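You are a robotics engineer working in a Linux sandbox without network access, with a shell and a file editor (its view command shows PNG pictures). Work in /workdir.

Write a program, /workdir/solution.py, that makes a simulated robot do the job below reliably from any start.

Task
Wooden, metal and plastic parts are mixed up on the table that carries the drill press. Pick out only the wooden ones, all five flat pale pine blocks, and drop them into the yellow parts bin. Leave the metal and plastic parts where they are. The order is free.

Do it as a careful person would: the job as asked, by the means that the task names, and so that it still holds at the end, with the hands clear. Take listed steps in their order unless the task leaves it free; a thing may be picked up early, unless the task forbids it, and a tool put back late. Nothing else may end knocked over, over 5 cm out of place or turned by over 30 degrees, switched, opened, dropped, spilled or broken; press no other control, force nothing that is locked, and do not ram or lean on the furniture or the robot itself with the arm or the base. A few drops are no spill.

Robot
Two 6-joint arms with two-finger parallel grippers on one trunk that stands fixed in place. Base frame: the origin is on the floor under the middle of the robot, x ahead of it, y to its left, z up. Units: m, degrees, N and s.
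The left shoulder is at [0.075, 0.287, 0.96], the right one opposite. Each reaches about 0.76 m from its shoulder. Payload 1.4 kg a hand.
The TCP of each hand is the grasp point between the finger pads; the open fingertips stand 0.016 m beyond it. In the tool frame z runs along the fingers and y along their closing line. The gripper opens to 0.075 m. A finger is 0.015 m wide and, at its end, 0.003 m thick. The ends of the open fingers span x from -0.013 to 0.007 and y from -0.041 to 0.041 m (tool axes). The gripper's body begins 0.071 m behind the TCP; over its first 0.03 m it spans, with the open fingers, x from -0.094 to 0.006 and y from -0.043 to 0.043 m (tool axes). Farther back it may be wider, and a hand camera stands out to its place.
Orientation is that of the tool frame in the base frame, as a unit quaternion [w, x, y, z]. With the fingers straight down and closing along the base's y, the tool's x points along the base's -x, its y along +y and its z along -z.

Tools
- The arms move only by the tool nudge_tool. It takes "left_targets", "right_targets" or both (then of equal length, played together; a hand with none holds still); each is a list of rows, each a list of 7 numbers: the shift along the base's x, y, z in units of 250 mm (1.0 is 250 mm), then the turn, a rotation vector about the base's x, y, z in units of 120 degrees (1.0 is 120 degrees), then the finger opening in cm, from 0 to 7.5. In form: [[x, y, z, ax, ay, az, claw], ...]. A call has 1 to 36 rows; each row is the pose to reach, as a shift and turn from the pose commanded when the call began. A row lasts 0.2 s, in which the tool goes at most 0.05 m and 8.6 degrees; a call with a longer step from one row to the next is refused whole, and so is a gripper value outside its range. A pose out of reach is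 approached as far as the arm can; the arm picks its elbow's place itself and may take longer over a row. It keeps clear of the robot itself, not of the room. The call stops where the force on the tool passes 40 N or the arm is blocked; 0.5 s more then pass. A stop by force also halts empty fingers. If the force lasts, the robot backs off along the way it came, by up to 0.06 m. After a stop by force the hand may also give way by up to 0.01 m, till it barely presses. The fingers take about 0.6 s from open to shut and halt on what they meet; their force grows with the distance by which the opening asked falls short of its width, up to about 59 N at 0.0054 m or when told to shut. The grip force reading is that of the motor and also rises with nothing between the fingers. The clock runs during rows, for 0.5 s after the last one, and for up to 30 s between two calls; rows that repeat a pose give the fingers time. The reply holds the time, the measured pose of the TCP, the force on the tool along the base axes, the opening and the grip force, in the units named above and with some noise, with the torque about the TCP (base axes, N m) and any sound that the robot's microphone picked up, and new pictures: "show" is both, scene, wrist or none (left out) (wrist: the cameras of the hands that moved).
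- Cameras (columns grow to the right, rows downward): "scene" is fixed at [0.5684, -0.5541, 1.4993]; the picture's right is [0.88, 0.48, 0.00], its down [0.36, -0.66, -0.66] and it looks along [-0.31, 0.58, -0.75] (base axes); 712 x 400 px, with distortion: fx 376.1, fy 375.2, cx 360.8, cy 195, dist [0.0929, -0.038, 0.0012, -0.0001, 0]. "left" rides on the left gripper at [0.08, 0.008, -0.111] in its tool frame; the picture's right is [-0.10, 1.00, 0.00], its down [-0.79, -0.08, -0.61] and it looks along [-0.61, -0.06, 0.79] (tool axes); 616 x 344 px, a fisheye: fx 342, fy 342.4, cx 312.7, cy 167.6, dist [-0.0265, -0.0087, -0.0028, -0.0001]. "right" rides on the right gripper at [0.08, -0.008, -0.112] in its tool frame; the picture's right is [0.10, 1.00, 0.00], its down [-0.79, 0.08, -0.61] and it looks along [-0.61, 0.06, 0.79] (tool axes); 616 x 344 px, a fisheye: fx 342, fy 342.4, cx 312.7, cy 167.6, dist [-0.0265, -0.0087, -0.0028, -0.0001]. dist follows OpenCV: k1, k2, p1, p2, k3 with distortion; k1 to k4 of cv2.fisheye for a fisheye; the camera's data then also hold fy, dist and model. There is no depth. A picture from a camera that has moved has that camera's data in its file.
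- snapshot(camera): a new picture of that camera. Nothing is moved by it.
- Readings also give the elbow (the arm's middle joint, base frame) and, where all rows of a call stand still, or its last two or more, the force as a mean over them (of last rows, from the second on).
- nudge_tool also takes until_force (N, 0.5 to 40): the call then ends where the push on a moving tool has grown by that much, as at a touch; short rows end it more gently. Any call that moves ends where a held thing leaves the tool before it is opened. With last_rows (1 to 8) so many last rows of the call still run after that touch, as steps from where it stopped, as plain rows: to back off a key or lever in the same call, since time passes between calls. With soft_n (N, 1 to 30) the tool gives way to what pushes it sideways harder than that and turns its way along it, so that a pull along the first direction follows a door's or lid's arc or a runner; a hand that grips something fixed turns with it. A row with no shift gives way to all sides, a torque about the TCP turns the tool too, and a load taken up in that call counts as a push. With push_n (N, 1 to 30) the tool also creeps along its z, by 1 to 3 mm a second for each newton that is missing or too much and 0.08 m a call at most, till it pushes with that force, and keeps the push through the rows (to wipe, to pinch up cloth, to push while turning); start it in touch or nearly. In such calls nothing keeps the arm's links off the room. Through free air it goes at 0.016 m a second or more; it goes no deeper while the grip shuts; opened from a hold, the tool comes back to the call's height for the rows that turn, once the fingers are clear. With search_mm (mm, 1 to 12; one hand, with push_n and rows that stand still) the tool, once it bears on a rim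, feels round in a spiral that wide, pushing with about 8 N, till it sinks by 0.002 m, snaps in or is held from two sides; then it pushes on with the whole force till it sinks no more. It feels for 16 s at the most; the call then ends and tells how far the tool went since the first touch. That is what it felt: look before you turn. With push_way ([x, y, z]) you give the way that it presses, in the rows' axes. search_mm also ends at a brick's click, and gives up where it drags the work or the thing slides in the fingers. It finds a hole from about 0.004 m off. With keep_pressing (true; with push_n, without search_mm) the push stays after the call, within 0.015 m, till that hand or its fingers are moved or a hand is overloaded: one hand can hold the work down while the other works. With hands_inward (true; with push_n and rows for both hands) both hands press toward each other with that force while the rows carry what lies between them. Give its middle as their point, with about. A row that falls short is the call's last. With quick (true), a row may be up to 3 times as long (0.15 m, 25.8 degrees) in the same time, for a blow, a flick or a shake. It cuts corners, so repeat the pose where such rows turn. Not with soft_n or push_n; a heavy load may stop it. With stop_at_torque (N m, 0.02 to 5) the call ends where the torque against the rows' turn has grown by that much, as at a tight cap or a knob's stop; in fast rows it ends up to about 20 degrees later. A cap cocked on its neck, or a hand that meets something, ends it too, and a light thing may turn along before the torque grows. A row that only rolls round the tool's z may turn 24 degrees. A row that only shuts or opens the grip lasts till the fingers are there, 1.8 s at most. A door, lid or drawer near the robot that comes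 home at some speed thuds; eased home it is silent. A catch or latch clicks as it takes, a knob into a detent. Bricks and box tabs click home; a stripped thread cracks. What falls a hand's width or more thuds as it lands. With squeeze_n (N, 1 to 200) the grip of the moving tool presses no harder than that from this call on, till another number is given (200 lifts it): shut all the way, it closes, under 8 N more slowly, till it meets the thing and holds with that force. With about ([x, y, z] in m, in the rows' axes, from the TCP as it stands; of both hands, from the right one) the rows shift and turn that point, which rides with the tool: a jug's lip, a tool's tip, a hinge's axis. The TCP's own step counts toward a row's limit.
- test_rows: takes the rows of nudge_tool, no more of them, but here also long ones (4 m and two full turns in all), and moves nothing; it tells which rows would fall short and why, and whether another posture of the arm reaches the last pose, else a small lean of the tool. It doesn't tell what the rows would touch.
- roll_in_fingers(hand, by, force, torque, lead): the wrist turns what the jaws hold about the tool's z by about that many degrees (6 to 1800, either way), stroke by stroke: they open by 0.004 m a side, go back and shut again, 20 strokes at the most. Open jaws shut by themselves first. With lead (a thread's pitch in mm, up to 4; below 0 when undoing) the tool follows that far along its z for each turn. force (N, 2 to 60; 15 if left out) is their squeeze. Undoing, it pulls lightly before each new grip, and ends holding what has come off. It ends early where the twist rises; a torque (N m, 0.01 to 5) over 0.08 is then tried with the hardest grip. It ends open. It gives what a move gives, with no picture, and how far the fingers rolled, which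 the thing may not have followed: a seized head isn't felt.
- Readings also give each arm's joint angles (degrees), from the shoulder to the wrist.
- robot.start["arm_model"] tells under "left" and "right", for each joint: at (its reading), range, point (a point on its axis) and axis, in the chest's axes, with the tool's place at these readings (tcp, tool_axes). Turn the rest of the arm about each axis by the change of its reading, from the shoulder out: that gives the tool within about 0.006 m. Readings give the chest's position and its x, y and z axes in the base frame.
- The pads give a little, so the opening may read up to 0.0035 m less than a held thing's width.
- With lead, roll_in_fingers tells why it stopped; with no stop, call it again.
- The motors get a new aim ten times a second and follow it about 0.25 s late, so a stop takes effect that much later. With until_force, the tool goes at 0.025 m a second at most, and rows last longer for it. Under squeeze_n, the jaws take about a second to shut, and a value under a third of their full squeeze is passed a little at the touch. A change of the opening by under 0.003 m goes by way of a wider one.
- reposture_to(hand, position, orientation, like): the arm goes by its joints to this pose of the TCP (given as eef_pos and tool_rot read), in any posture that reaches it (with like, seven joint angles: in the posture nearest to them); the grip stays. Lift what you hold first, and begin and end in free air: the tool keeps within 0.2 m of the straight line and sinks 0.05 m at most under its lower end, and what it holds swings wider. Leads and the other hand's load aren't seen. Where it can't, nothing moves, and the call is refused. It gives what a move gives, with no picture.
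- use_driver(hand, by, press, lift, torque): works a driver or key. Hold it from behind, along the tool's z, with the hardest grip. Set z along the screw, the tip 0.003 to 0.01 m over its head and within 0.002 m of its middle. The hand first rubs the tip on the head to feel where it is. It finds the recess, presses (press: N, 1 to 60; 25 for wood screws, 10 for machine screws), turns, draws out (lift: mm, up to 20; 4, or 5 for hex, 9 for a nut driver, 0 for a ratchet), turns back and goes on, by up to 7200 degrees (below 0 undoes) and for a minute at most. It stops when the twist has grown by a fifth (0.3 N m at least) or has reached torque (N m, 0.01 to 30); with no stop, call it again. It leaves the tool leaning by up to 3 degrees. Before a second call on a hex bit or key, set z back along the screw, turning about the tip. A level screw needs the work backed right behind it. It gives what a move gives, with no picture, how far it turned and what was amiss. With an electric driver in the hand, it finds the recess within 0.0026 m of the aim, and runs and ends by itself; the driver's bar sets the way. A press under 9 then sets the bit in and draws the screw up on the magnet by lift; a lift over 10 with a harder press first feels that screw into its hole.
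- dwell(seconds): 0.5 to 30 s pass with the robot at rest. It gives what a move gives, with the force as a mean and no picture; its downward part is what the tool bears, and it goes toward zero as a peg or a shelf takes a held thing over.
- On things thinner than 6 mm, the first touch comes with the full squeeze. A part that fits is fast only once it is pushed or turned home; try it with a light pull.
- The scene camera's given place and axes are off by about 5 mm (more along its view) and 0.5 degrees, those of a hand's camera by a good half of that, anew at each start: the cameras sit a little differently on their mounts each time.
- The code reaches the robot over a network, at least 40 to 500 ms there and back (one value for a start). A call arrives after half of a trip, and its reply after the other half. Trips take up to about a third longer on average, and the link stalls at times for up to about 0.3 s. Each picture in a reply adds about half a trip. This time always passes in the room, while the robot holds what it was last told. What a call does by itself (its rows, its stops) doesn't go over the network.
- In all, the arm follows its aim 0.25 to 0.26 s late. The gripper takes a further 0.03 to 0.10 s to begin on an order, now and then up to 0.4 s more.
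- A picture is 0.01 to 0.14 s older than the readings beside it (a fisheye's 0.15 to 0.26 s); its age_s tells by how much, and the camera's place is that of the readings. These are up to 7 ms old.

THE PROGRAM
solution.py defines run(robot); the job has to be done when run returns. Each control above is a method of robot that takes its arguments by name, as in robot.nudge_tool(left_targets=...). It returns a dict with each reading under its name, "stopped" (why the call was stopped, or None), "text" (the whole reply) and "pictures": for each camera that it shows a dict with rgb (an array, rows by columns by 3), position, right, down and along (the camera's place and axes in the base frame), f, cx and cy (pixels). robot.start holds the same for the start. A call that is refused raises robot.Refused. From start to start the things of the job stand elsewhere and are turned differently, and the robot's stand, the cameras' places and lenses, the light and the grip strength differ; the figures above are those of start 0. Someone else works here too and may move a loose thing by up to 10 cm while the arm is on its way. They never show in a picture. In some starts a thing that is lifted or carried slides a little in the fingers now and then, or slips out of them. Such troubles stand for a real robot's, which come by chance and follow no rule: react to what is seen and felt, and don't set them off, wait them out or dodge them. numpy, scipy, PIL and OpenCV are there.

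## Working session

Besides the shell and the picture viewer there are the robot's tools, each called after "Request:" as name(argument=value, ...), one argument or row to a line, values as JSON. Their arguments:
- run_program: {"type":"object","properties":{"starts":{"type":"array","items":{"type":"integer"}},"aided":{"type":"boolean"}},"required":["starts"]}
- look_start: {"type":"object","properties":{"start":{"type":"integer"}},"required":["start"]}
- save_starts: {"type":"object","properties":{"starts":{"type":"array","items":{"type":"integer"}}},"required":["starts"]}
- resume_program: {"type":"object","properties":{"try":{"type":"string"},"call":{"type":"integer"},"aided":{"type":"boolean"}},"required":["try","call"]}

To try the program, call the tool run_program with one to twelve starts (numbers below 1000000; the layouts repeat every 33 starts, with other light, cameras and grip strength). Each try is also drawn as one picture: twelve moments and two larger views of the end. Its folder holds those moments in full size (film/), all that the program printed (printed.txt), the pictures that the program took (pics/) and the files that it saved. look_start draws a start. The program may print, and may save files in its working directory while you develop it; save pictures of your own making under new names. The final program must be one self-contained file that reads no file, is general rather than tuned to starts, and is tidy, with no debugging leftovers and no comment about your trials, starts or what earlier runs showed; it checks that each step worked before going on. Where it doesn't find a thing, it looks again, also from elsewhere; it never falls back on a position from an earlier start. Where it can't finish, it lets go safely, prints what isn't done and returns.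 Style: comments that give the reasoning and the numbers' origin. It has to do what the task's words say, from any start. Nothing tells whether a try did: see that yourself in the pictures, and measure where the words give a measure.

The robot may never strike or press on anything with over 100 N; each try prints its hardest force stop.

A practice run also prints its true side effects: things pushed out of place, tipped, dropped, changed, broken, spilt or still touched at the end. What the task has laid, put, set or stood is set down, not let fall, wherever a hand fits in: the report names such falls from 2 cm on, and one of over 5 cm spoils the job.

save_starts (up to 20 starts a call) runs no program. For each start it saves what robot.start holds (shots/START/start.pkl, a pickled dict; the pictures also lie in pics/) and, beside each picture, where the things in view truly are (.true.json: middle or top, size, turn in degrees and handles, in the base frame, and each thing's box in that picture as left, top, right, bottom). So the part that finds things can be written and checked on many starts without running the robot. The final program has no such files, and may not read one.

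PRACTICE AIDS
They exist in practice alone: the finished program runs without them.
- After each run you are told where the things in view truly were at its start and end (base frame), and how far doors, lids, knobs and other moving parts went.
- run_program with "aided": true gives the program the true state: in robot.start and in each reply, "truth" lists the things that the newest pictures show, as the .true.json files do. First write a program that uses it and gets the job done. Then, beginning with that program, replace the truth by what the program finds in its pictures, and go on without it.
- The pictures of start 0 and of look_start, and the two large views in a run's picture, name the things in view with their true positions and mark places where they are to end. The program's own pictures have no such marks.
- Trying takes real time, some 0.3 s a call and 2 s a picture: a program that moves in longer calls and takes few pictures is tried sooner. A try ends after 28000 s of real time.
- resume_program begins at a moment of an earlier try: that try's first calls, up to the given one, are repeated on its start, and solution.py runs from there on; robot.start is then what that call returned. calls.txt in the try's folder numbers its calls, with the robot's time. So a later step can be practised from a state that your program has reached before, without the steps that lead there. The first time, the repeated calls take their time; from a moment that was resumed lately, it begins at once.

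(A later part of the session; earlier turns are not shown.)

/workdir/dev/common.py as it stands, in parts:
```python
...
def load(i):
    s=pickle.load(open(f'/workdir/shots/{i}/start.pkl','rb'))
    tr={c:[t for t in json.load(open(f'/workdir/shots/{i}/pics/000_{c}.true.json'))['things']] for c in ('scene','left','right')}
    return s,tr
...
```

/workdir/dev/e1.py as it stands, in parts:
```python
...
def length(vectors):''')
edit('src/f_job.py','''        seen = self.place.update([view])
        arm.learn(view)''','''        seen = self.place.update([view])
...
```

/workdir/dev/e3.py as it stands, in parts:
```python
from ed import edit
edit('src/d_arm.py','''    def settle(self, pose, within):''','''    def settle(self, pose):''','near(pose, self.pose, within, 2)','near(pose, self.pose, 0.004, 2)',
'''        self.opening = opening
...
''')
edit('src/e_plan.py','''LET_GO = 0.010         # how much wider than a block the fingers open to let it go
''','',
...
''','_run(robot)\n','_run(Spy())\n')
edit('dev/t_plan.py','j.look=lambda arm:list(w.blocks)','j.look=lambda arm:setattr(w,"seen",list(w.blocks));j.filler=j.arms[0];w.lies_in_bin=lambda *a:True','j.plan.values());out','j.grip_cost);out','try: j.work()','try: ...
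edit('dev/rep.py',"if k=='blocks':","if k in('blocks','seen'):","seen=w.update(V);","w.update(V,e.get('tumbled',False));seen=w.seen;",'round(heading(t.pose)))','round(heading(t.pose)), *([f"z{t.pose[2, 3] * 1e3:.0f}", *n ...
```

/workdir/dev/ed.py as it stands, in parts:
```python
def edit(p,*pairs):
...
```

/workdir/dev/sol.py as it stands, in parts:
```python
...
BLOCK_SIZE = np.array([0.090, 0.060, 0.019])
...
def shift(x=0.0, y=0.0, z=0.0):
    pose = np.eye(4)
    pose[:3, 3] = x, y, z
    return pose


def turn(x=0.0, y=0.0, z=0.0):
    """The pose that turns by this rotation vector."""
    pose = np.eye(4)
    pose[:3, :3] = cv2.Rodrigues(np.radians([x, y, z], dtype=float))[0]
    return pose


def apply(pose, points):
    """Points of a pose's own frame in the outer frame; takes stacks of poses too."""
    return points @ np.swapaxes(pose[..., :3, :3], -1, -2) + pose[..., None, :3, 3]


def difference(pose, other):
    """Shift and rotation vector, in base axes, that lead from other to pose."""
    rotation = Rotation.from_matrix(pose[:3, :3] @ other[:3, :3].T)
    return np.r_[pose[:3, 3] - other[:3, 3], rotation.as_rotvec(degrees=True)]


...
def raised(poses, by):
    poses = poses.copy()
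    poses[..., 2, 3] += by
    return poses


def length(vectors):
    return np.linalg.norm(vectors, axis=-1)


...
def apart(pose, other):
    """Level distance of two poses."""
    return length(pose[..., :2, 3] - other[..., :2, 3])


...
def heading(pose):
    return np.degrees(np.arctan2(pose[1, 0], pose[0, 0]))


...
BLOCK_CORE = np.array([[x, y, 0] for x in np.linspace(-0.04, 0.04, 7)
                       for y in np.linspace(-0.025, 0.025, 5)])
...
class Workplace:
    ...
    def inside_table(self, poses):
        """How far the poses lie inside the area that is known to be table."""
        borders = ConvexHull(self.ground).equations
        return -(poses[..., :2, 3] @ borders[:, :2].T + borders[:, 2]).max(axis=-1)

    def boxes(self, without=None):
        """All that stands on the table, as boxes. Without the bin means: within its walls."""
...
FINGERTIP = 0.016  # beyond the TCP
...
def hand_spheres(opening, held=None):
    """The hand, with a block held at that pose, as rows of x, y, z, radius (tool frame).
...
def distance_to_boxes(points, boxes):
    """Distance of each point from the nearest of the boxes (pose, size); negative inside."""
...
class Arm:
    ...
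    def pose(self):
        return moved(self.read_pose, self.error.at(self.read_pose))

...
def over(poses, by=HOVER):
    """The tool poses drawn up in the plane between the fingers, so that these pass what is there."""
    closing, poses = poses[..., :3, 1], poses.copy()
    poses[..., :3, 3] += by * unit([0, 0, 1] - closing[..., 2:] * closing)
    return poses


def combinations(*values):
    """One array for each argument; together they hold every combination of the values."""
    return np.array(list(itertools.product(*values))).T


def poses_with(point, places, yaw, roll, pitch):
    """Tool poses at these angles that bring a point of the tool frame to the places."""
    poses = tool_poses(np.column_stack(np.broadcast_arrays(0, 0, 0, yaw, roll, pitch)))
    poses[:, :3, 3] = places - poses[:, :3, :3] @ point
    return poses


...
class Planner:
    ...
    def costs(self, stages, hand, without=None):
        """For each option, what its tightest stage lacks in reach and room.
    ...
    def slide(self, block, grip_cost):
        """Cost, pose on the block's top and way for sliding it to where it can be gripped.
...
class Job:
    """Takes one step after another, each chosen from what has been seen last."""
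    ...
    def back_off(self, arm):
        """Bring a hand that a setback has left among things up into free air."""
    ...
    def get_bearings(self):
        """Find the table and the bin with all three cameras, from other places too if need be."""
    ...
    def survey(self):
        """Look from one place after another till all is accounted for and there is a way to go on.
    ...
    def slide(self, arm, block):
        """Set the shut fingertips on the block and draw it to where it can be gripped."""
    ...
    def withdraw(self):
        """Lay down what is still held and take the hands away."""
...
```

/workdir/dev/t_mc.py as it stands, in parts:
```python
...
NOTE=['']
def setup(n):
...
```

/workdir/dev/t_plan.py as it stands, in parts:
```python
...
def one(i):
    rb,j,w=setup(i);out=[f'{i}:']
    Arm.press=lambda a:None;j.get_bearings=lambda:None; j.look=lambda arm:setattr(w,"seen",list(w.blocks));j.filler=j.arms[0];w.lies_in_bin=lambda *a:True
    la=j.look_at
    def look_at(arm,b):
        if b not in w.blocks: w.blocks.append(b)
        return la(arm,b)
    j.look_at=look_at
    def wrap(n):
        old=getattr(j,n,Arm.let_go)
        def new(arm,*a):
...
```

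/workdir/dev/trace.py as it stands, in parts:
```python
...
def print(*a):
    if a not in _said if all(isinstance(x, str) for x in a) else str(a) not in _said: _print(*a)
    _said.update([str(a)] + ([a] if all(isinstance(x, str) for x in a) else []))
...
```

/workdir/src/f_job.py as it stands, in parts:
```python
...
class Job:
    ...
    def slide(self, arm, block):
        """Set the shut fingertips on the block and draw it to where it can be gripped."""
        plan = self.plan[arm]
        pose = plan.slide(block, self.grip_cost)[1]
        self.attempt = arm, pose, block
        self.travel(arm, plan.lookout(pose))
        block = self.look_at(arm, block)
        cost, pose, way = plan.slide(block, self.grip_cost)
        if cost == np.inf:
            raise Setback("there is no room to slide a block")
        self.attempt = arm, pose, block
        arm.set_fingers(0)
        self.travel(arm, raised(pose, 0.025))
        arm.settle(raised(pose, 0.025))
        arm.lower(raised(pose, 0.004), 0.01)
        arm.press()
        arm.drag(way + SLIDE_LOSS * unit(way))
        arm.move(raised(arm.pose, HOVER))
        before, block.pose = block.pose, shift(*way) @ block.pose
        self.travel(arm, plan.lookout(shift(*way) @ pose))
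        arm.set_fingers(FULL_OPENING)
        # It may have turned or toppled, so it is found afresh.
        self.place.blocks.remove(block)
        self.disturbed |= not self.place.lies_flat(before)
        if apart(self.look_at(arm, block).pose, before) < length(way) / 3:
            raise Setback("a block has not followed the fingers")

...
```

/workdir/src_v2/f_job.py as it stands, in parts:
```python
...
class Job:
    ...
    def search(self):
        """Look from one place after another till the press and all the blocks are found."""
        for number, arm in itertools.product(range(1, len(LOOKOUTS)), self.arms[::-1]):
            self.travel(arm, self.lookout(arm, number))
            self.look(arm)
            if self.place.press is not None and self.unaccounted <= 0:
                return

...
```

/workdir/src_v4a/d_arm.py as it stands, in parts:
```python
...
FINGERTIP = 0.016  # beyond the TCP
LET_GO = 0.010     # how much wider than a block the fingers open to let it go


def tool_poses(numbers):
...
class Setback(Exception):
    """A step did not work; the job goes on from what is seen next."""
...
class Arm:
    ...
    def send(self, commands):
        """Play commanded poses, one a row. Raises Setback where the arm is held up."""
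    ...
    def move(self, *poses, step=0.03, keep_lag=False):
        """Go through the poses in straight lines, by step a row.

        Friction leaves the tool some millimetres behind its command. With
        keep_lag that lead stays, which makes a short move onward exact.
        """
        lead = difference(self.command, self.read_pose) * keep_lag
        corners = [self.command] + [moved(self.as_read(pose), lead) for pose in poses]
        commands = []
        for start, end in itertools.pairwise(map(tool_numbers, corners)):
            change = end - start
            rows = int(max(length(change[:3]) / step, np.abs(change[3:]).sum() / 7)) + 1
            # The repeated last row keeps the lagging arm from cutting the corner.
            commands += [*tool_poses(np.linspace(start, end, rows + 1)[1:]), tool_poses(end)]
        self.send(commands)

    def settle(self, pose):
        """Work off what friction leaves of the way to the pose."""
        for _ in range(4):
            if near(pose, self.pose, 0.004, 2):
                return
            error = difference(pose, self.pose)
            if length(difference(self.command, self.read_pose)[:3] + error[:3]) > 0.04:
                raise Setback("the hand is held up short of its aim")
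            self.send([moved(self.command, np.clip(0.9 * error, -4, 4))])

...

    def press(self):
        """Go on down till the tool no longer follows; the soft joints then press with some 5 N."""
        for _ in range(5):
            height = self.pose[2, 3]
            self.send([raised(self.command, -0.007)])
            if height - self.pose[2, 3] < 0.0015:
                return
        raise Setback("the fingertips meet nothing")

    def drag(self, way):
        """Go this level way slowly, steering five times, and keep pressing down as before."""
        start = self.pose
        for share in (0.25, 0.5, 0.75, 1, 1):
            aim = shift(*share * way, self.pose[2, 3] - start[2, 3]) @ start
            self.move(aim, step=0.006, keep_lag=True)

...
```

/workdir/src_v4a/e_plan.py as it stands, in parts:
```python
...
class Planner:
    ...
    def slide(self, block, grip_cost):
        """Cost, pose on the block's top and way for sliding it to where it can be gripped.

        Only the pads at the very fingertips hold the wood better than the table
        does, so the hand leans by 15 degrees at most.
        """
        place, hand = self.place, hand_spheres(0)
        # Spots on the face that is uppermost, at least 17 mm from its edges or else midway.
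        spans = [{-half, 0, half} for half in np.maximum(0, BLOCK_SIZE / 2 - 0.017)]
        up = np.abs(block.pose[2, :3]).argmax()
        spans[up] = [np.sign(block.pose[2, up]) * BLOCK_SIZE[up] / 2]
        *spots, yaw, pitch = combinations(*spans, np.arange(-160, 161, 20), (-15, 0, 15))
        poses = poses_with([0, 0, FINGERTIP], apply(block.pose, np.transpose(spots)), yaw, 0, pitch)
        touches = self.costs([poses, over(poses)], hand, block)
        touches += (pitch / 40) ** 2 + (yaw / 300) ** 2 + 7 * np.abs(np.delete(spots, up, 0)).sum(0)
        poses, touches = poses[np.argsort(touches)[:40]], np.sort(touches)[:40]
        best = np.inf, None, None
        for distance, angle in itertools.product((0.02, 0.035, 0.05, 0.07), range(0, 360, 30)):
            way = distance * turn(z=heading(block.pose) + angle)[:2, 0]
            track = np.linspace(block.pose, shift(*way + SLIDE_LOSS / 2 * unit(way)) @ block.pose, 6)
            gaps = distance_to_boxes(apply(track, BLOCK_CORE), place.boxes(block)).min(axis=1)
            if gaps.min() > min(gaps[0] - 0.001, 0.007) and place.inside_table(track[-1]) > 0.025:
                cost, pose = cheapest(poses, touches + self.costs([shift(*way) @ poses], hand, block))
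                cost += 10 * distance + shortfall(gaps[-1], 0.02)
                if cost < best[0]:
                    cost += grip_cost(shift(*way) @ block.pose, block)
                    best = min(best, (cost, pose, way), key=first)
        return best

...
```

```bash
cd /workdir/dev; export OPENBLAS_NUM_THREADS=1; cat > t_41.py <<'E'
import t_mc
from t_plan import *
for n in (41,50):
    rb,j,w=t_mc.setup(n);bit=t_mc.NOTE[2]
    b=max(w.blocks,key=lambda b:b.pose[1,3]+3*b.pose[0,3]);print(n,(b.pose[:2,3]-bit[:2]),heading(b.pose),'bin',w.bin.pose[:2,3]-bit[:2],heading(w.bin.pose))
    print([((p[:2,3]-bit[:2])*1e3).round() for p,s in w.parts])
    w.blocks=[b];j.filler=j.arms[0]
    for arm in j.arms:
        pl=j.plan[arm];hand=hand_spheres(0)
        for pitches,rolls in (((-15,0,15),(0,)),((-20,20),(0,)),((-15,0,15),(-10,10)),((-15,0,15),(-15,15))):
            x,y,z,yaw,pitch,roll=combinations((-.028,0,.028),(-.013,0,.013),(.0095,),np.arange(-160,161,10),pitches,rolls)
            poses=poses_with([0,0,FINGERTIP],apply(b.pose,np.c_[x,y,z]),yaw,roll,pitch)
            c=pl.costs([poses,over(poses)],hand,b);c2=pl.costs([poses,over(poses,.025)],hand,b);i=c2.argmin()
            print(arm.side,pitches,rolls,np.isfinite(c).sum(),c.min(),np.isfinite(c2).sum(),c2.min(),yaw[i],pitch[i],roll[i])
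        print(pl.slide(b,j.grip_cost)[0], pl.slide(b,lambda *a:0)[::2])
E
python t_41.py
```

```text
41 [-0.17585896  0.0309533 ] -76.19944497493823 bin [-0.254  0.201] -175.0
[array([-370.,  -87.]), array([-370.,   13.])]
left (-15, 0, 15) (0,) 1 1.0905077258684275 1 1.0463836429283595 -150.0 15.0 0.0
left (-20, 20) (0,) 2 0.6085522316474004 2 0.5855297095367279 -150.0 20.0 0.0
left (-15, 0, 15) (-10, 10) 13 0.04912252483017767 15 0.04912252483017767 -140.0 15.0 10.0
left (-15, 0, 15) (-15, 15) 61 0.0 76 0.0 -140.0 15.0 15.0
inf (inf, None)
right (-15, 0, 15) (0,) 0 inf 0 inf -160.0 -15.0 0.0
right (-20, 20) (0,) 4 1.107514707665414 6 1.107514707665414 150.0 20.0 0.0
right (-15, 0, 15) (-10, 10) 20 0.003266997119615098 32 0.003266997119615098 140.0 15.0 -10.0
right (-15, 0, 15) (-15, 15) 72 0.0 104 0.0 130.0 15.0 -15.0
inf (inf, None)
50 [-0.1708251  0.0588726] 83.60046900451417 bin [-0.279  0.18 ] -177.0
[array([-370., -136.]), array([-370.,  -36.])]
left (-15, 0, 15) (0,) 2 0.7328313369084261 4 0.7106275548284624 -150.0 15.0 0.0
left (-20, 20) (0,) 6 0.5781149671853526 6 0.569135131341617 -150.0 20.0 0.0
left (-15, 0, 15) (-10, 10) 28 0.09075758248844981 30 0.08820977817259891 -150.0 15.0 10.0
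left (-15, 0, 15) (-15, 15) 66 0.0 77 0.0 -150.0 15.0 15.0
inf (inf, None)
right (-15, 0, 15) (0,) 0 inf 1 1.2052482915509455 -90.0 15.0 0.0
right (-20, 20) (0,) 2 1.3880530961487365 2 0.8061490380729237 -90.0 20.0 0.0
right (-15, 0, 15) (-10, 10) 5 0.7212838475926495 27 0.3199019197289455 -80.0 15.0 10.0
right (-15, 0, 15) (-15, 15) 25 0.36749714044002224 66 0.10718787491284017 -80.0 15.0 15.0
inf (inf, None)
```

```bash
cd /workdir; cat dev/trace.py; echo ------; cat dev/sabotage.py; echo -----; cat tr.sh; ls; ls runs | tail -5
```

```text
import pickle, time, traceback
np.set_printoptions(precision=1, suppress=True, linewidth=220)
LOG, TXT, TRUTH = [], [], [None]
def _mm(pose): return (tool_numbers(pose) * [1e3, 1e3, 1e3, 1, 1, 1]).round().astype(int).tolist()
def _th(t): return (*(t.pose[:2, 3] * 1e3).round().astype(int).tolist(), round(heading(t.pose)), *([f"z{t.pose[2, 3] * 1e3:.0f}", *np.degrees(np.arcsin(t.pose[2, :2].clip(-1, 1))).round().astype(int).tolist()] if t.spread[3] > 1 or t.shape is BLOCK and t.pose[2,3]>.722 else []))
def _wrap(cls, name, before=None, after=None):
    old = getattr(cls, name)
    def new(self, *a, **k):
        c = before(self, *a, **k) if before else None
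        r = None
        try:
            r = old(self, *a, **k)
            return r
        finally:
            if after: after(self, c, r, *a, **k)
    setattr(cls, name, new)
def _sent(arm, c, res, commands, **k):
    r = arm.reply; s = arm.side
    TXT.append(" ".join(map(str, (f"  {r['time']:6.1f} {s[0]} n{len(commands):2d} at", _mm(arm.pose), "lag", (difference(arm.read_pose, commands[-1])[:3] * 1e3).round().astype(int).tolist(),
          "F", r[s + "_contact_force"], "w", r[s + "_width"], r["stopped"] or "",
          {k: v for k, v in r.items() if not k.startswith(("left_", "right_", "chest", "left joints", "right joints")) and k not in ("stopped", "text", "time", "truth", "pictures")} or ""))))
def _view(v, picture, tint, pose, spread, mount=np.eye(4), opening=None): v.tint, v.opening = tint, opening
def _before_update(w, views, **k): return pickle.dumps({k: ([(t.pose) for t in x] if k in ("blocks", "seen") else x.pose if isinstance(x, Thing) else x) for k, x in vars(w).items()})
def _updated(w, state, seen, views, tumbled=False):
    seen = w.seen
    def lens(v): return {**v.lens, "rgb": cv2.imencode(".png", v.lens["rgb"])[1]}
    LOG.append(dict(state=state, tumbled=tumbled, truth=TRUTH[-1], after=_before_update(w, views), views=[dict(lens=lens(v), pose=v.pose, prior=v.prior, spread=v.spread, mount=v.mount, tint=v.tint, opening=v.opening, **getattr(v, "extra", {})) for v in views]))
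    v = views[0]
    held = getattr(v, "extra", {}).get("held")
    TXT.append(f" look {len(LOG) - 1} corr {difference(v.pose, v.prior) * [1e3, 1e3, 1e3, 1, 1, 1]} seen {[_th(b) for b in seen or []]} kept {[_th(b) for b in w.blocks if b not in (seen or [])]} marks {[_th(b) for b in w.things[len(w.blocks):]]} parts {[(p[:2, 3] * 1e3).round().astype(int).tolist() for p, _ in w.parts if p[1, 3] < .25]}"
               + ("" if held is None else f" held {held[:3, 3] * 1e3} {np.degrees(np.arctan(held[2, 0] / held[0, 0])):.0f}"))
def _armview(arm, c, v, *a):
    if v is not None: v.extra = dict(side=arm.side, read=arm.read_pose, held=arm.held, joints=arm.reply[arm.side + "_joint angles"], time=arm.reply["time"])
def _watched(w, before, r, view):
    SCENES.append(dict(before=before, after=w.bin.pose, table=w.table, blocks=[b.pose for b in w.blocks], lens={**view.lens, "rgb": cv2.imencode(".png", view.lens["rgb"])[1]}, pose=view.pose, tint=view.tint))
    if apart(before, w.bin.pose) > 0 or not w.bin_is_sure: TXT.append(f" SCENE bin {_th(w.bin)} sure {w.bin_is_sure}")
SCENES = []
_wrap(Workplace, "watch_bin", lambda w, v: w.bin.pose, _watched)
_wrap(Arm, "send", after=_sent); _wrap(View, "__init__", _view); _wrap(Workplace, "update", _before_update, _updated); _wrap(Arm, "view", after=_armview)
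for _n in ("survey", "pick", "store", "hand_over", "slide", "find_again", "withdraw"):
    _wrap(Job, _n, lambda j, *a, _n=_n, **k: TXT.append(f"{_n.upper()} {[x.side if isinstance(x, Arm) else _th(x) if isinstance(x, Thing) else '' for x in a]}"))
_wrap(Setback, "__init__", lambda e, *a: TXT.append(f"SETBACK {a}"))
_run = run
_print, _said = print, set()
def print(*a):
    if a not in _said if all(isinstance(x, str) for x in a) else str(a) not in _said: _print(*a)
    _said.update([str(a)] + ([a] if all(isinstance(x, str) for x in a) else []))
def run(robot):
    class Spy:
        def __getattr__(s, n): return getattr(robot, n)
        def snapshot(s, **k):
            r = robot.snapshot(**k); TRUTH.append(r.get("truth")); return r
    try:
        _run(Spy())
    finally:
        pickle.dump(LOG, open("log.pkl", "wb")); pickle.dump(SCENES, open("scenes.pkl", "wb")); open("trace.txt", "w").write("\n".join(TXT) + "\n"); print("cpu", round(time.process_time()), "looks", len(LOG))
------


# Development only: provoke the situations that the recovery code has to deal with.
_store = Job.store
_plan = []
def _drop_at(job, arm, xy, height, why):
    TXT.append(f"SABOTAGE {why}")
    best = None
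    for dyaw in (0, 20, -20, 45, -45):
        for pitch in (None, -24, -36):
            n = tool_numbers(arm.pose); n[3] += dyaw; n[4] = 0
            if pitch is not None: n[5] = pitch
            g = tool_poses(n)
            g[:2, 3] += xy - (g @ arm.held)[:2, 3]
            g = raised(g, job.place.table + height - lowest_point(g, arm.hand))
            if best is None and arm.reach_left(g) > 0.01 and arm.room_left(g, job.place.boxes(), hand_spheres(FULL_OPENING)) > 0.005: best = g
    if best is None:
        TXT.append("SABOTAGE not reachable"); return
    job.travel(arm, best)
    arm.set_fingers(FULL_OPENING); arm.move(raised(best, 0.02)); arm.set_fingers(0)
    raise Setback("sabotage: " + why)
def _sab_store(job, arm):
    w = job.place
    if not hasattr(job, "todo"):
        rng = np.random.default_rng(int(abs(job.robot.start["left_eef_pos"][0]) * 1e4))
        job.rng = rng
        job.todo = ["block"] + list(rng.permutation(["bin", "part", "rim", "inside", "base", "block"]))
        job.skip = False
    rng = job.rng
    if job.todo and not job.skip:
        what = job.todo.pop(0); job.skip = rng.random() < 0.5
        here = arm.pose
        if what == "bin":
            TXT.append("SABOTAGE bin"); w.bin = Thing(BIN, shift(rng.uniform(-.02, .02), 0.08) @ w.bin.pose, KNOWN_PLACE); job.skip = True
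            job.travel(arm, raised(arm.pose, 0.09))
        elif what == "block" and w.blocks:
            b = min(w.blocks, key=lambda b: apart(b.pose, w.bin.pose)); a = rng.uniform(0, 3.14)
            _drop_at(job, arm, b.pose[:2, 3] + rng.uniform(0.02, 0.055) * np.array([np.cos(a), np.sin(a)]), 0.045, what)
        elif what == "part" and w.parts:
            p = min((p for p, _ in w.parts if p[1, 3] < 0.03), key=lambda p: apart(p, w.bin.pose))
            _drop_at(job, arm, p[:2, 3] + [0.035, 0], 0.04, what)
        elif what == "rim":
            _drop_at(job, arm, w.bin.pose[:2, 3] + [0.03, -0.08], 0.115, what)
        elif what == "inside":
            _drop_at(job, arm, w.bin.pose[:2, 3] + [0.0, -0.03], 0.115, what)
        elif what == "base":
            _drop_at(job, arm, np.array([w.press.pose[0, 3] - 0.114 - rng.uniform(0, 0.02), w.bin.pose[1, 3] - 0.16]), 0.055, what)
    n = job.in_bin
    _store(job, arm)
    job.skip = False
Job.store = _sab_store
-----
#!/bin/bash
# tr.sh start  -> compact trace
sed 's/, /,/g; s/ parts \[.*\]\]//; s/ parts \[\]//; s/; the commanded pose is now the measured one//; s/  */ /g' $(ls -d /workdir/runs/*start$1 | tail -1)/trace.txt
build.sh
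dev
pics
runs
shots
solution.py
src
src_v2
src_v3
src_v3b
src_v4a
start0
tr.sh
016_start117
016_start118
016_start132
016_start134
016_start135
```

```bash
cd /workdir; cp -r src src_v4b; cat > dev/slidetest.py <<'E'


# Development only: does a block follow the fingertips of a hand that leans sideways?
def _test(robot):
    job = Job(robot); job.get_bearings(); job.survey(); w = job.place
    hand = hand_spheres(0)
    cases = [(12, -15), (-12, 15), (15, 15), (-15, -15), (12, 0), (-15, 0), (0, 15), (20, 0)]
    for k, (lean, pitch) in enumerate(cases):
        best = None
        for arm, block in itertools.product(job.arms, w.blocks):
            for ang in range(0, 360, 30):
                way = 0.035 * turn(z=ang)[:2, 0]
                track = np.linspace(block.pose, shift(*way * 1.3) @ block.pose, 6)
                gaps = distance_to_boxes(apply(track, BLOCK_CORE), w.boxes(block)).min(axis=1)
                if gaps.min() < min(gaps[0] - .001, .012) or w.inside_table(track[-1]) < 0.04: continue
                yaw = np.arange(-160, 161, 20)
                poses = poses_with([0, 0, FINGERTIP], raised(block.pose, .0095)[:3, 3], yaw, lean, pitch)
                c = job.plan[arm].costs([poses, over(poses), shift(*way) @ poses], hand, block) + ((np.abs(yaw) - (140 if pitch > 0 else 40)) / 200) ** 2 + 0.2 * np.random.rand()
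                if best is None or c.min() < best[0]: best = c.min(), arm, block, yaw[c.argmin()], way
        _, arm, block, yaw, way = best
        job.plan[arm].slide = lambda b, g: (0, poses_with([0, 0, FINGERTIP], raised(b.pose, .0095)[:3, 3], np.array([yaw]), lean, pitch)[0], way)
        p0 = block.pose.copy()
        try: job.slide(arm, block)
        except Setback as e:
            print("setback", k, e); job.back_off(arm)
        b = min(w.blocks, key=lambda b: apart(b.pose, shift(*way / 2) @ p0))
        print(arm.side, "yaw", yaw, "lean", lean, "pitch", pitch, "way", (way * 1e3).round(), "went", ((b.pose - p0)[:2, 3] * 1e3).round(), "turn", round((heading(b.pose) - heading(p0) + 90) % 180 - 90))
    job.withdraw()
_run = _test
E
cat dev/sol.py dev/trace.py dev/slidetest.py > solution.py
```

```text
(no output)
```

Request:
run_program(
  starts=[3,8],
  aided=true,
)

```text
start 3: the program ran to its end; ended at 292 s after 174 calls; force stops 0; side effects: none; picture: runs/017_start3/film.png
truly, at the start (base frame, m): pine blank middle [0.426, -0.277, 0.709], turned -95.0 degrees; parts bin middle [0.39, 0.131, 0.745], turned 90.0 degrees; pine blank middle [0.329, 0.015, 0.709], turned 0.0 degrees; pine blank middle [0.35, -0.129, 0.709], turned 85.0 degrees; pine blank middle [0.456, -0.129, 0.709], turned -167.0 degrees; pine blank middle [0.457, -0.018, 0.709], turned -76.0 degrees; sprocket middle [0.28, -0.179, 0.707], turned 90.0 degrees; battery connector middle [0.28, -0.079, 0.708], turned 90.0 degrees; wheel hub middle [0.57, -0.259, 0.709], turned 90.0 degrees; drill bit middle [0.65, -0.09, 1.209], turned to 0.0 degrees (shut 0.0, open 360.0)
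truly, at the end (base frame, m): pine blank middle [0.442, -0.255, 0.709], turned -92.0 degrees; parts bin middle [0.39, 0.131, 0.745], turned 90.0 degrees; pine blank middle [0.329, 0.015, 0.709], turned 0.0 degrees; pine blank middle [0.349, -0.098, 0.709], turned 85.0 degrees; pine blank middle [0.456, -0.129, 0.709], turned -167.0 degrees; pine blank middle [0.457, -0.018, 0.709], turned -76.0 degrees; drill press cord middle [0.479, 0.355, 0.706]; sprocket middle [0.28, -0.179, 0.707], turned 90.0 degrees; belt sander plug middle [0.58, 0.505, 0.772], turned 0.0 degrees; battery connector middle [0.28, -0.079, 0.708], turned 90.0 degrees; wheel hub middle [0.57, -0.259, 0.709], turned 90.0 degrees
truly, parts that move: drill bit turns from 0 (shut) to 360 (open) degrees: 0 at the start, 0 to 0 on the way, 0 at the end
right yaw -40 lean 12 pitch -15 way [18. 30.] went [19. 32.] turn 0
right yaw 120 lean -12 pitch 15 way [35.  0.] went [31. -1.] turn 0
left yaw -160 lean 15 pitch 15 way [ 0. 35.] went [-1. 31.] turn -1
right yaw 100 lean -15 pitch -15 way [-30.  17.] went [-32.  18.] turn -2
right yaw -40 lean 12 pitch 0 way [-30. -18.] went [-29. -11.] turn 0
right yaw 60 lean -15 pitch 0 way [ 30. -18.] went [ 33. -18.] turn 0
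right yaw 120 lean 0 pitch 15 way [-30.  17.] went [-29.  15.] turn 3
right yaw -40 lean 20 pitch 0 way [ 30. -18.] went [ 25. -16.] turn 0
cpu 14 looks 18

start 8: the program ran to its end; ended at 288 s after 177 calls; force stops 1, the hardest at 40 N; side effects: none; picture: runs/017_start8/film.png
truly, at the start (base frame, m): pine blank middle [0.297, -0.227, 0.709], turned 11.0 degrees; parts bin middle [0.346, 0.191, 0.745], turned -80.0 degrees; pine blank middle [0.35, 0.02, 0.709], turned 93.0 degrees; pine blank middle [0.381, -0.108, 0.709], turned -82.0 degrees; pine blank middle [0.462, -0.222, 0.709], turned 19.0 degrees; pine blank middle [0.458, 0.034, 0.709], turned -120.0 degrees; sprocket middle [0.28, -0.13, 0.707], turned 90.0 degrees; battery connector middle [0.28, -0.03, 0.708], turned 90.0 degrees; wheel hub middle [0.57, -0.21, 0.709], turned 90.0 degrees; drill bit middle [0.65, -0.04, 1.209], turned to 0.0 degrees (shut 0.0, open 360.0)
truly, at the end (base frame, m): pine blank middle [0.324, -0.186, 0.709], turned 10.0 degrees; parts bin middle [0.346, 0.191, 0.745], turned -80.0 degrees; pine blank middle [0.364, -0.004, 0.709], turned 93.0 degrees; pine blank middle [0.448, -0.117, 0.709], turned -83.0 degrees; pine blank middle [0.462, -0.222, 0.709], turned 19.0 degrees; pine blank middle [0.482, -0.001, 0.709], turned -119.0 degrees; drill press cord middle [0.479, 0.405, 0.706]; sprocket middle [0.28, -0.13, 0.707], turned 90.0 degrees; belt sander plug middle [0.58, 0.555, 0.772], turned 0.0 degrees; wheel hub middle [0.57, -0.21, 0.709], turned 90.0 degrees
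truly, parts that move: drill bit turns from 0 (shut) to 360 (open) degrees: 0 at the start, 0 to 0 on the way, 0 at the end
setback 0 stopped in row 3 (right hand): the force on the tool passed its limit at 40 N (the readings are from after the stop); the commanded pose is now the measured one
right yaw -40 lean 12 pitch -15 way [ 30. -18.] went [-1.  0.] turn 0
left yaw -140 lean -12 pitch 15 way [18. 30.] went [28. 40.] turn 2
right yaw 140 lean 15 pitch 15 way [-30. -18.] went [-37. -25.] turn 0
right yaw -60 lean -15 pitch -15 way [18. 30.] went [26. 42.] turn 0
right yaw -40 lean 12 pitch 0 way [-30. -18.] went [-40. -21.] turn -1
left yaw -40 lean -15 pitch 0 way [ 18. -30.] went [ 25. -41.] turn 0
left yaw -140 lean 0 pitch 15 way [ 18. -30.] went [ 24. -37.] turn 0
right yaw -40 lean 20 pitch 0 way [30. 17.] went [44. 26.] turn 0
cpu 16 looks 17
```

```bash
cd /workdir; ./tr.sh 8 | head -50 | cut -c1-200; echo; ./tr.sh 3 | sed -n 4,30p | cut -c1-160
```

```text
 look 0 corr [ 1.2 -1.6 -0.3 -1.3 -2.6 -0.8] seen [(466,-221,19),(385,-106,98),(354,22,92),(462,36,60),(301,-225,11)] kept [] marks [(349,192,-170)]
SURVEY []
 5.4 l n16 at [267,410,980,0,0,-11] lag [-3,0,-1] F [0.0,-0.9,-1.6] w 0.0749 
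 8.6 r n12 at [330,-201,980,25,0,-28] lag [0,-1,0] F [1.2,-0.9,0.3] w 0.0749 
 look 1 corr [ 2.1 -2.7 -2.7 -0.6 0.6 0. ] seen [(462,36,60),(354,22,92),(466,-222,19)] kept [(385,-106,98),(301,-225,11)] marks [(349,194,-171),(658,74,90)]
SLIDE ['right',(385,-106,98)]
 14.4 r n18 at [335,-91,839,-40,12,-15] lag [1,1,4] F [-0.1,-0.9,1.4] w 0.0749 
 look 2 corr [ 2.8 -4.9 -0.7 -0.7 -0.2 0.1] seen [(462,36,60),(385,-106,98),(300,-224,10),(466,-221,19)] kept [(354,22,92)] marks [(349,194,-171),(658,74,90)]
 17.1 r n 2 at [338,-96,837,-40,12,-15] lag [1,1,3] F [0.5,-0.9,0.6] w 0.0 
 19.4 r n 8 at [377,-107,762,-40,12,-15] lag [-3,-1,2] F [-2.6,-1.5,1.7] w 0.0 
 20.6 r n 2 at [378,-106,754,-40,12,-15] lag [-2,-1,2] F [-2.9,-1.4,2.0] w 0.0 
 21.7 r n 2 at [379,-106,747,-40,12,-15] lag [-1,-1,2] F [-2.5,-0.2,1.9] w 0.0 
 22.8 r n 2 at [383,-104,741,-40,13,-15] lag [2,1,4] F [-0.6,1.1,1.9] w 0.0 
 23.7 r n 1 at [382,-103,733,-40,13,-15] lag [2,1,4] F [-1.1,0.4,3.0] w 0.0 
 24.6 r n 1 at [383,-103,727,-40,13,-15] lag [2,2,5] F [-1.4,0.3,3.0] w 0.0 
 25.5 r n 1 at [382,-103,719,-40,13,-15] lag [2,1,3] F [-0.3,0.7,2.2] w 0.0 
 26.4 r n 1 at [382,-103,714,-40,13,-15] lag [2,1,6] F [-2.0,0.4,6.6] w 0.0 
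 27.3 r n 1 at [382,-103,713,-40,13,-15] lag [2,1,12] F [-5.4,-2.1,11.4] w 0.0 
 28.8 r n 4 at [383,-105,713,-40,13,-13] lag [-8,6,12] F [-8.2,-1.5,12.0] w 0.0 
 30.5 r n 5 at [385,-106,712,-39,12,-11] lag [-26,15,11] F [-8.5,0.0,14.0] w 0.0 
 32.6 r n 7 at [387,-108,712,-39,11,-10] lag [-53,29,10] F [-14.3,1.5,19.6] w 0.0 
 35.1 r n 9 at [389,-110,710,-38,10,-7] lag [-89,46,8] F [-20.8,4.7,28.3] w 0.0 
SETBACK ('stopped in row 3 (right hand): the force on the tool passed its limit at 40 N (the readings are from after the stop)',)
 36.3 r n 8 at [376,-107,714,-38,9,-3] lag [-137,67,11] F [0.2,0.3,2.6] w 0.0 stopped in row 3 (right hand): the force on the tool passed its limit at 40 N (the readings are from after the stop) {'sto
 37.6 r n 2 at [391,-107,714,-38,11,-6] lag [14,0,0] F [0.3,0.8,2.6] w 0.0101 {'stops so far': '1,the hardest at 40 N'}
 39.0 r n 3 at [402,-111,741,-38,11,-10] lag [11,-5,-8] F [-0.7,-0.5,-1.5] w 0.0101 {'stops so far': '1,the hardest at 40 N'}
 40.5 r n 2 at [401,-112,742,-38,11,-10] lag [10,-5,-8] F [-0.8,0.3,-2.2] w 0.0749 {'stops so far': '1,the hardest at 40 N'}
SLIDE ['left',(354,22,92)]
 45.7 r n20 at [283,-413,972,0,1,-15] lag [13,-3,-8] F [0.2,0.6,-1.2] w 0.0749 {'stops so far': '1,the hardest at 40 N'}
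 52.5 l n30 at [359,-3,838,-139,-11,15] lag [-3,1,3] F [-2.8,4.2,-0.1] w 0.0749 {'stops so far': '1,the hardest at 40 N'}
 look 3 corr [-1.5 1.3 -9.1 -0.1 0.4 0.4] seen [(354,22,92),(465,-220,19),(444,-117,96)] kept [(462,36,60),(300,-224,10)] marks [(350,193,-170),(658,74,90)]
 55.3 l n 2 at [358,-2,829,-139,-11,15] lag [-2,0,3] F [-2.9,4.4,-0.2] w 0.0 {'stops so far': '1,the hardest at 40 N'}
 57.6 l n 8 at [351,13,765,-140,-11,15] lag [-3,-3,5] F [0.0,0.0,1.6] w 0.0 {'stops so far': '1,the hardest at 40 N'}
 58.6 l n 1 at [353,17,760,-140,-12,15] lag [-3,-3,5] F [0.6,-1.1,1.3] w 0.0 {'stops so far': '1,the hardest at 40 N'}
 59.7 l n 2 at [352,18,752,-140,-12,15] lag [-4,-2,4] F [-1.3,1.9,0.6] w 0.0 {'stops so far': '1,the hardest at 40 N'}
 60.8 l n 2 at [354,17,746,-140,-12,15] lag [-3,-1,4] F [-1.8,1.4,1.8] w 0.0 {'stops so far': '1,the hardest at 40 N'}
 61.9 l n 2 at [354,17,740,-140,-12,15] lag [-3,-1,5] F [-1.6,0.8,2.0] w 0.0 {'stops so far': '1,the hardest at 40 N'}
 62.8 l n 1 at [354,17,737,-140,-12,15] lag [-3,-1,9] F [-3.5,4.5,4.6] w 0.0 {'stops so far': '1,the hardest at 40 N'}
 63.7 l n 1 at [354,16,737,-140,-12,15] lag [-2,-1,15] F [-1.8,2.6,5.9] w 0.0 {'stops so far': '1,the hardest at 40 N'}
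 65.2 l n 4 at [356,17,737,-141,-12,15] lag [-7,-11,15] F [-0.9,-5.5,6.1] w 0.0 {'stops so far': '1,the hardest at 40 N'}
 66.9 l n 5 at [374,39,736,-140,-11,16] lag [1,-10,15] F [-0.4,-3.0,5.8] w 0.0 {'stops so far': '1,the hardest at 40 N'}
 68.2 l n 3 at [376,46,736,-140,-11,16] lag [4,-12,15] F [-1.8,-1.2,6.0] w 0.0 {'stops so far': '1,the hardest at 40 N'}
 69.7 l n 4 at [380,58,736,-140,-11,15] lag [5,-13,15] F [1.4,-5.4,5.9] w 0.0 {'stops so far': '1,the hardest at 40 N'}
 70.8 l n 2 at [380,59,736,-140,-12,15] lag [7,-13,15] F [-3.1,0.9,4.5] w 0.0 {'stops so far': '1,the hardest at 40 N'}
 72.1 l n 3 at [376,62,766,-140,-12,16] lag [-4,3,-7] F [-0.1,-0.9,-2.3] w 0.0 {'stops so far': '1,the hardest at 40 N'}
 74.5 l n 8 at [377,29,830,-140,-12,16] lag [-2,3,-5] F [2.3,-1.7,-1.2] w 0.0 {'stops so far': '1,the hardest at 40 N'}
 76.0 l n 2 at [377,29,830,-140,-13,16] lag [-2,3,-5] F [0.1,0.3,-1.8] w 0.0749 {'stops so far': '1,the hardest at 40 N'}
 look 4 corr [ 0.5 -0.1 0.3 0. -0.1 -0.1] seen [(444,-116,96),(465,-220,19),(382,62,94),(461,35,60)] kept [(300,-224,10)] marks [(350,194,-171),(658,74,90)]
SLIDE ['right',(444,-116,96)]
 84.1 l n30 at [267,408,978,0,0,-11] lag [-3,-2,-3] F [-0.7,-0.9,-2.3] w 0.0749 {'stops so far': '1,the hardest at 40 N'}

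 9.0 r n12 at [329,-201,986,25,0,-27] lag [-1,-1,0] F [3.6,1.0,1.7] w 0.0751 
 look 1 corr [-1. -1.7 -1. 0.5 0.1 -0.1] seen [(454,-16,103),(454,-127,12),(327,17,0)] kept [(424,-274,86),(349,-127,85)] marks [(389,133,1),(649,29,89)]
SLIDE ['right',(424,-274,86)]
 15.3 r n18 at [372,-260,846,-40,12,-15] lag [0,0,5] F [-0.6,2.8,0.5] w 0.0751 
 look 2 corr [-2.5 1.9 1.2 -0.3 -0.4 0.2] seen [(425,-274,86),(455,-128,12)] kept [(454,-16,103),(327,17,0),(349,-127,85)] marks [(389,133,1),(649,29,89)]
 18.0 r n 2 at [370,-258,845,-39,12,-16] lag [1,0,4] F [1.7,-0.1,1.0] w 0.0 
 20.4 r n 8 at [416,-273,768,-40,12,-15] lag [-3,1,3] F [-3.3,0.8,1.8] w 0.0 
 21.4 r n 1 at [419,-273,765,-40,12,-15] lag [-3,1,2] F [-5.4,1.4,1.9] w 0.0 
 22.5 r n 2 at [421,-273,759,-40,12,-15] lag [-2,1,3] F [-1.6,0.0,1.7] w 0.0 
 23.7 r n 2 at [420,-274,751,-40,12,-15] lag [-1,1,2] F [-1.6,0.8,1.3] w 0.0 
 24.8 r n 2 at [421,-274,745,-40,12,-15] lag [1,1,3] F [-1.5,0.5,1.2] w 0.0 
 25.8 r n 1 at [422,-274,739,-40,12,-15] lag [1,1,4] F [-1.5,1.2,2.4] w 0.0 
 26.7 r n 1 at [422,-274,738,-40,12,-15] lag [1,0,10] F [-6.4,0.7,10.2] w 0.0 
 28.3 r n 4 at [429,-267,738,-40,12,-15] lag [2,-4,10] F [-4.7,-2.5,9.6] w 0.0 
 29.8 r n 4 at [436,-253,738,-40,13,-16] lag [4,-3,10] F [-3.0,-2.1,6.8] w 0.0 
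 31.2 r n 3 at [443,-244,738,-40,13,-16] lag [6,-5,10] F [-3.5,-2.0,5.2] w 0.0 
 32.7 r n 4 at [449,-231,738,-40,13,-15] lag [8,-4,10] F [-5.4,-3.5,4.7] w 0.0 
 33.9 r n 2 at [449,-231,738,-40,13,-15] lag [11,-4,10] F [-2.8,-1.3,4.7] w 0.0 
 35.2 r n 3 at [444,-232,769,-40,12,-14] lag [-5,-1,-5] F [-0.9,-0.6,-2.3] w 0.0 
 38.2 r n11 at [387,-230,837,-40,12,-14] lag [-3,-1,-4] F [0.0,-0.9,-1.4] w 0.0 
 39.8 r n 2 at [387,-230,838,-40,12,-14] lag [-3,-1,-3] F [1.0,0.1,-1.5] w 0.0748 
 look 3 corr [ 0.1 -0.5 -0.3 -0.2 -0.2 -0.1] seen [(454,-128,12),(443,-242,86)] kept [(454,-16,103),(327,17,0),(349,-127,85)] marks [(389,133,1),(649,29,89)]
SLIDE ['right',(443,-242,86)]
 50.8 r n41 at [413,-246,842,120,-12,15] lag [-3,-1,2] F [-2.8,-1.4,0.8] w 0.0748 
 look 4 corr [-1.6 0.8 1.9 0. 0.3 -0.2] seen [(443,-243,86),(349,-127,86),(454,-127,13)] kept [(454,-16,103),(327,17,0)] marks [(389,133,1),(649,29,89)]
 53.6 r n 2 at [414,-244,845,120,-12,15] lag [-1,0,2] F [-0.2,-1.3,1.2] w 0.0 
 56.0 r n 8 at [435,-240,769,120,-12,15] lag [-3,1,4] F [-2.8,0.2,1.9] w 0.0 
```

```bash
cd /workdir/dev; export OPENBLAS_NUM_THREADS=1; python - <<'E'
from ed import edit
edit('src/d_arm.py',
'''LET_GO = 0.010     # how much wider than a block the fingers open to let it go
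''','''LET_GO = 0.010     # how much wider than a block the fingers open to let it go
MOST_LEAD = 0.04   # of the command over the tool; the soft joints then push with some 10 N
''',
'''        lead = difference(self.command, self.read_pose) * keep_lag
''','''        lead = difference(self.command, self.read_pose) * keep_lag
        if length(lead[:3]) > MOST_LEAD:
            raise Setback("the hand is held up")
''',
'error[:3]) > 0.04:','error[:3]) > MOST_LEAD:',
('    def press(self):','    def drag('),
'''    def press(self, pose):
        """Go on down onto what lies at the pose, till the tool no longer follows (some 5 N)."""
        for _ in range(6):
            height = self.pose[2, 3]
            self.send([raised(self.command, -0.007)])
            if self.pose[2, 3] < pose[2, 3] - 0.6 * BLOCK_SIZE[2]:
                break
            if height - self.pose[2, 3] < 0.0015:
                return
        raise Setback("the fingertips have missed a block")

''')
edit('src/f_job.py','arm.press()','arm.press(pose)')
edit('src/e_plan.py',
'''        *spots, yaw, pitch = combinations(*spans, np.arange(-160, 161, 20), (-15, 0, 15))
        poses = poses_with([0, 0, FINGERTIP], apply(block.pose, np.transpose(spots)), yaw, 0, pitch)
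''','''        *spots, yaw, lean, pitch = combinations(*spans, range(-160, 161, 20), *[(-15, 0, 15)] * 2)
        poses = poses_with([0, 0, FINGERTIP], apply(block.pose, np.transpose(spots)), yaw, lean, pitch)
''',
'touches += (pitch / 40) ** 2 + (yaw / 300) ** 2 + 7','touches += (pitch / 40) ** 2 + (lean / 30) ** 2 + (yaw / 300) ** 2 + 7')
edit('dev/t_plan.py','Arm.press=lambda a:None;','Arm.press=lambda *a:None;j.take_stock=lambda:j.attempt and j.plan[j.attempt[0]].failures.append(j.attempt[1]);')
E
cd ..; ./build.sh; cd dev; time python t_mc.py 41 50 59; grep -h "n 1 at" ../runs/01[4-7]_*/trace.txt | grep "w 0.0 " | sed 's/, /,/g' | awk '{print $6}' | cut -d, -f3 | sort -n | uniq -c | tr '\n' ';'
```

```text
1804 dev/sol.py
59 block [-213.  106.] -172 bit (0.7, -0.04) left [] calls 153 9s Setback: there is no free path. | Done: all five blocks are in the bin. | 
      1 713;      1 714;      1 719;      2 726;      1 727;      2 729;      3 730;      4 731;      7 732;      6 733;      5 734;      5 735;      2 736;      6 737;      9 738;      8 739;      6 740;      2 741;      2 748;      3 755;      1 756;      1 757;      2 758;      1 759;      5 760;      2 761;      3 762;      4 763;      3 765;      1 766;      1 768;      1 769;      1 802;      1 815;
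real	0m17.715s
user	0m24.685s
sys	0m1.528s
```

```bash
cd /workdir/dev; export OPENBLAS_NUM_THREADS=1; cat > t_touch.py <<'E'
import glob,re,pickle,numpy as np
for f in sorted(glob.glob('../runs/01[2-7]_*/trace.txt')):
    L=open(f).read().split('\n')
    try: table=pickle.loads(pickle.load(open(f.replace('trace.txt','log.pkl'),'rb'))[0]['after'])['table']
    except Exception as e: continue
    out=[]
    for i,l in enumerate(L):
        if l.startswith('SLIDE'):
            rows=[]
            for m in L[i+1:]:
                if m[:1].isalpha(): break
                g=re.search(r'n\s*(\d+) at \[(.*?)\] lag \[(.*?)\] F \[(.*?)\] w (\S+)',m)
                if g and float(g[5])<.002: rows.append((int(g[1]),eval(g[2]),eval(g[3]),eval(g[4])))
            ones=[r for r in rows if r[0]==1]
            if ones:
                r=ones[-1];out.append((round(r[1][2]-table*1e3-19-16*np.cos(np.radians(r[1][4]))*np.cos(np.radians(r[1][5]))),'z' in l,round(max(np.linalg.norm(r[2]) for r in rows))))
    if out: print(f[8:22],out)
E
python t_touch.py; cat ../runs/01[4-6]_*/trace.txt | python -c "
import sys,re,numpy as np
v=[(round(np.linalg.norm(eval(g[1]))),l.strip()[:110]) for l in sys.stdin if (g:=re.search(r'lag \[(.*?)\]',l))]
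for x in sorted(v)[-12:]: print(x)
print(len(v))"
```

```text
012_start109/t [(-3, False, 32), (-2, False, 31)]
013_start10/tr [(-2, False, 26), (4, True, 22), (-1, True, 32), (-1, False, 22)]
013_start16/tr [(-8, False, 14), (-13, False, 9), (-10, False, 12), (-1, False, 35)]
014_start10/tr [(-2, False, 25), (-1, False, 25)]
014_start101/t [(0, False, 22)]
014_start15/tr [(-6, False, 29)]
015_start13/tr [(3, False, 28)]
015_start15/tr [(3, False, 11), (-4, False, 12), (-5, False, 24)]
015_start16/tr [(-2, False, 23), (-4, False, 12), (-9, False, 14)]
015_start9/tra [(66, True, 25)]
016_start112/t [(2, False, 32)]
016_start113/t [(0, False, 18)]
016_start117/t [(2, False, 37)]
016_start134/t [(-1, False, 26)]
016_start135/t [(-1, False, 16), (1, False, 28), (0, False, 26)]
017_start3/tra [(-2, False, 15), (-2, False, 16), (1, False, 17), (-1, False, 33), (-3, False, 25), (-2, False, 14), (-1, False, 21), (-2, False, 15)]
017_start8/tra [(-22, False, 101), (2, False, 21), (-1, False, 35), (-3, False, 21), (-3, False, 42), (0, False, 18), (0, False, 18), (-5, False, 22)]
(28, '214.3 r n 5 at [500, -119, 729, 140, 0, 16] lag [23, 3, 15] F [4.8, 2.2, 1.6] w 0.0')
(28, '301.8 r n 5 at [464, -56, 726, 140, 0, 16] lag [23, 3, 16] F [5.2, 3.1, 2.1] w 0.0')
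(29, '215.9 r n 5 at [479, -119, 729, 140, -1, 16] lag [24, 4, 16] F [6.8, 2.6, 1.5] w 0.0')
(29, '216.8 r n 2 at [478, -120, 729, 140, -1, 16] lag [24, 5, 15] F [3.7, 0.8, 2.5] w 0.0')
(31, '263.2 r n 6 at [483, -55, 733, 141, -1, 17] lag [24, 3, 19] F [4.1, 3.0, 1.5] w 0.0')
(31, '264.9 r n 5 at [461, -56, 733, 140, 0, 16] lag [24, 2, 19] F [1.1, 0.3, 2.4] w 0.0')
(31, '266.3 r n 4 at [445, -55, 733, 140, 0, 16] lag [25, 2, 19] F [4.5, 1.7, 3.0] w 0.0')
(32, '116.3 r n 2 at [457, -66, 736, 140, 0, 1] lag [26, 8, 17] F [7.3, 2.8, 3.3] w 0.0')
(32, '267.4 r n 2 at [445, -55, 733, 140, 0, 16] lag [25, 3, 19] F [5.5, 2.9, 2.6] w 0.0')
(34, '112.2 r n 5 at [495, -47, 737, 140, -4, 1] lag [26, 13, 17] F [5.0, 4.1, 2.4] w 0.0')
(35, '115.4 r n 4 at [457, -66, 736, 140, 0, 1] lag [28, 11, 17] F [5.7, 3.3, 3.1] w 0.0')
(37, '114.0 r n 6 at [473, -59, 737, 140, -1, 1] lag [30, 13, 17] F [6.5, 3.1, 3.3] w 0.0')
4261
```

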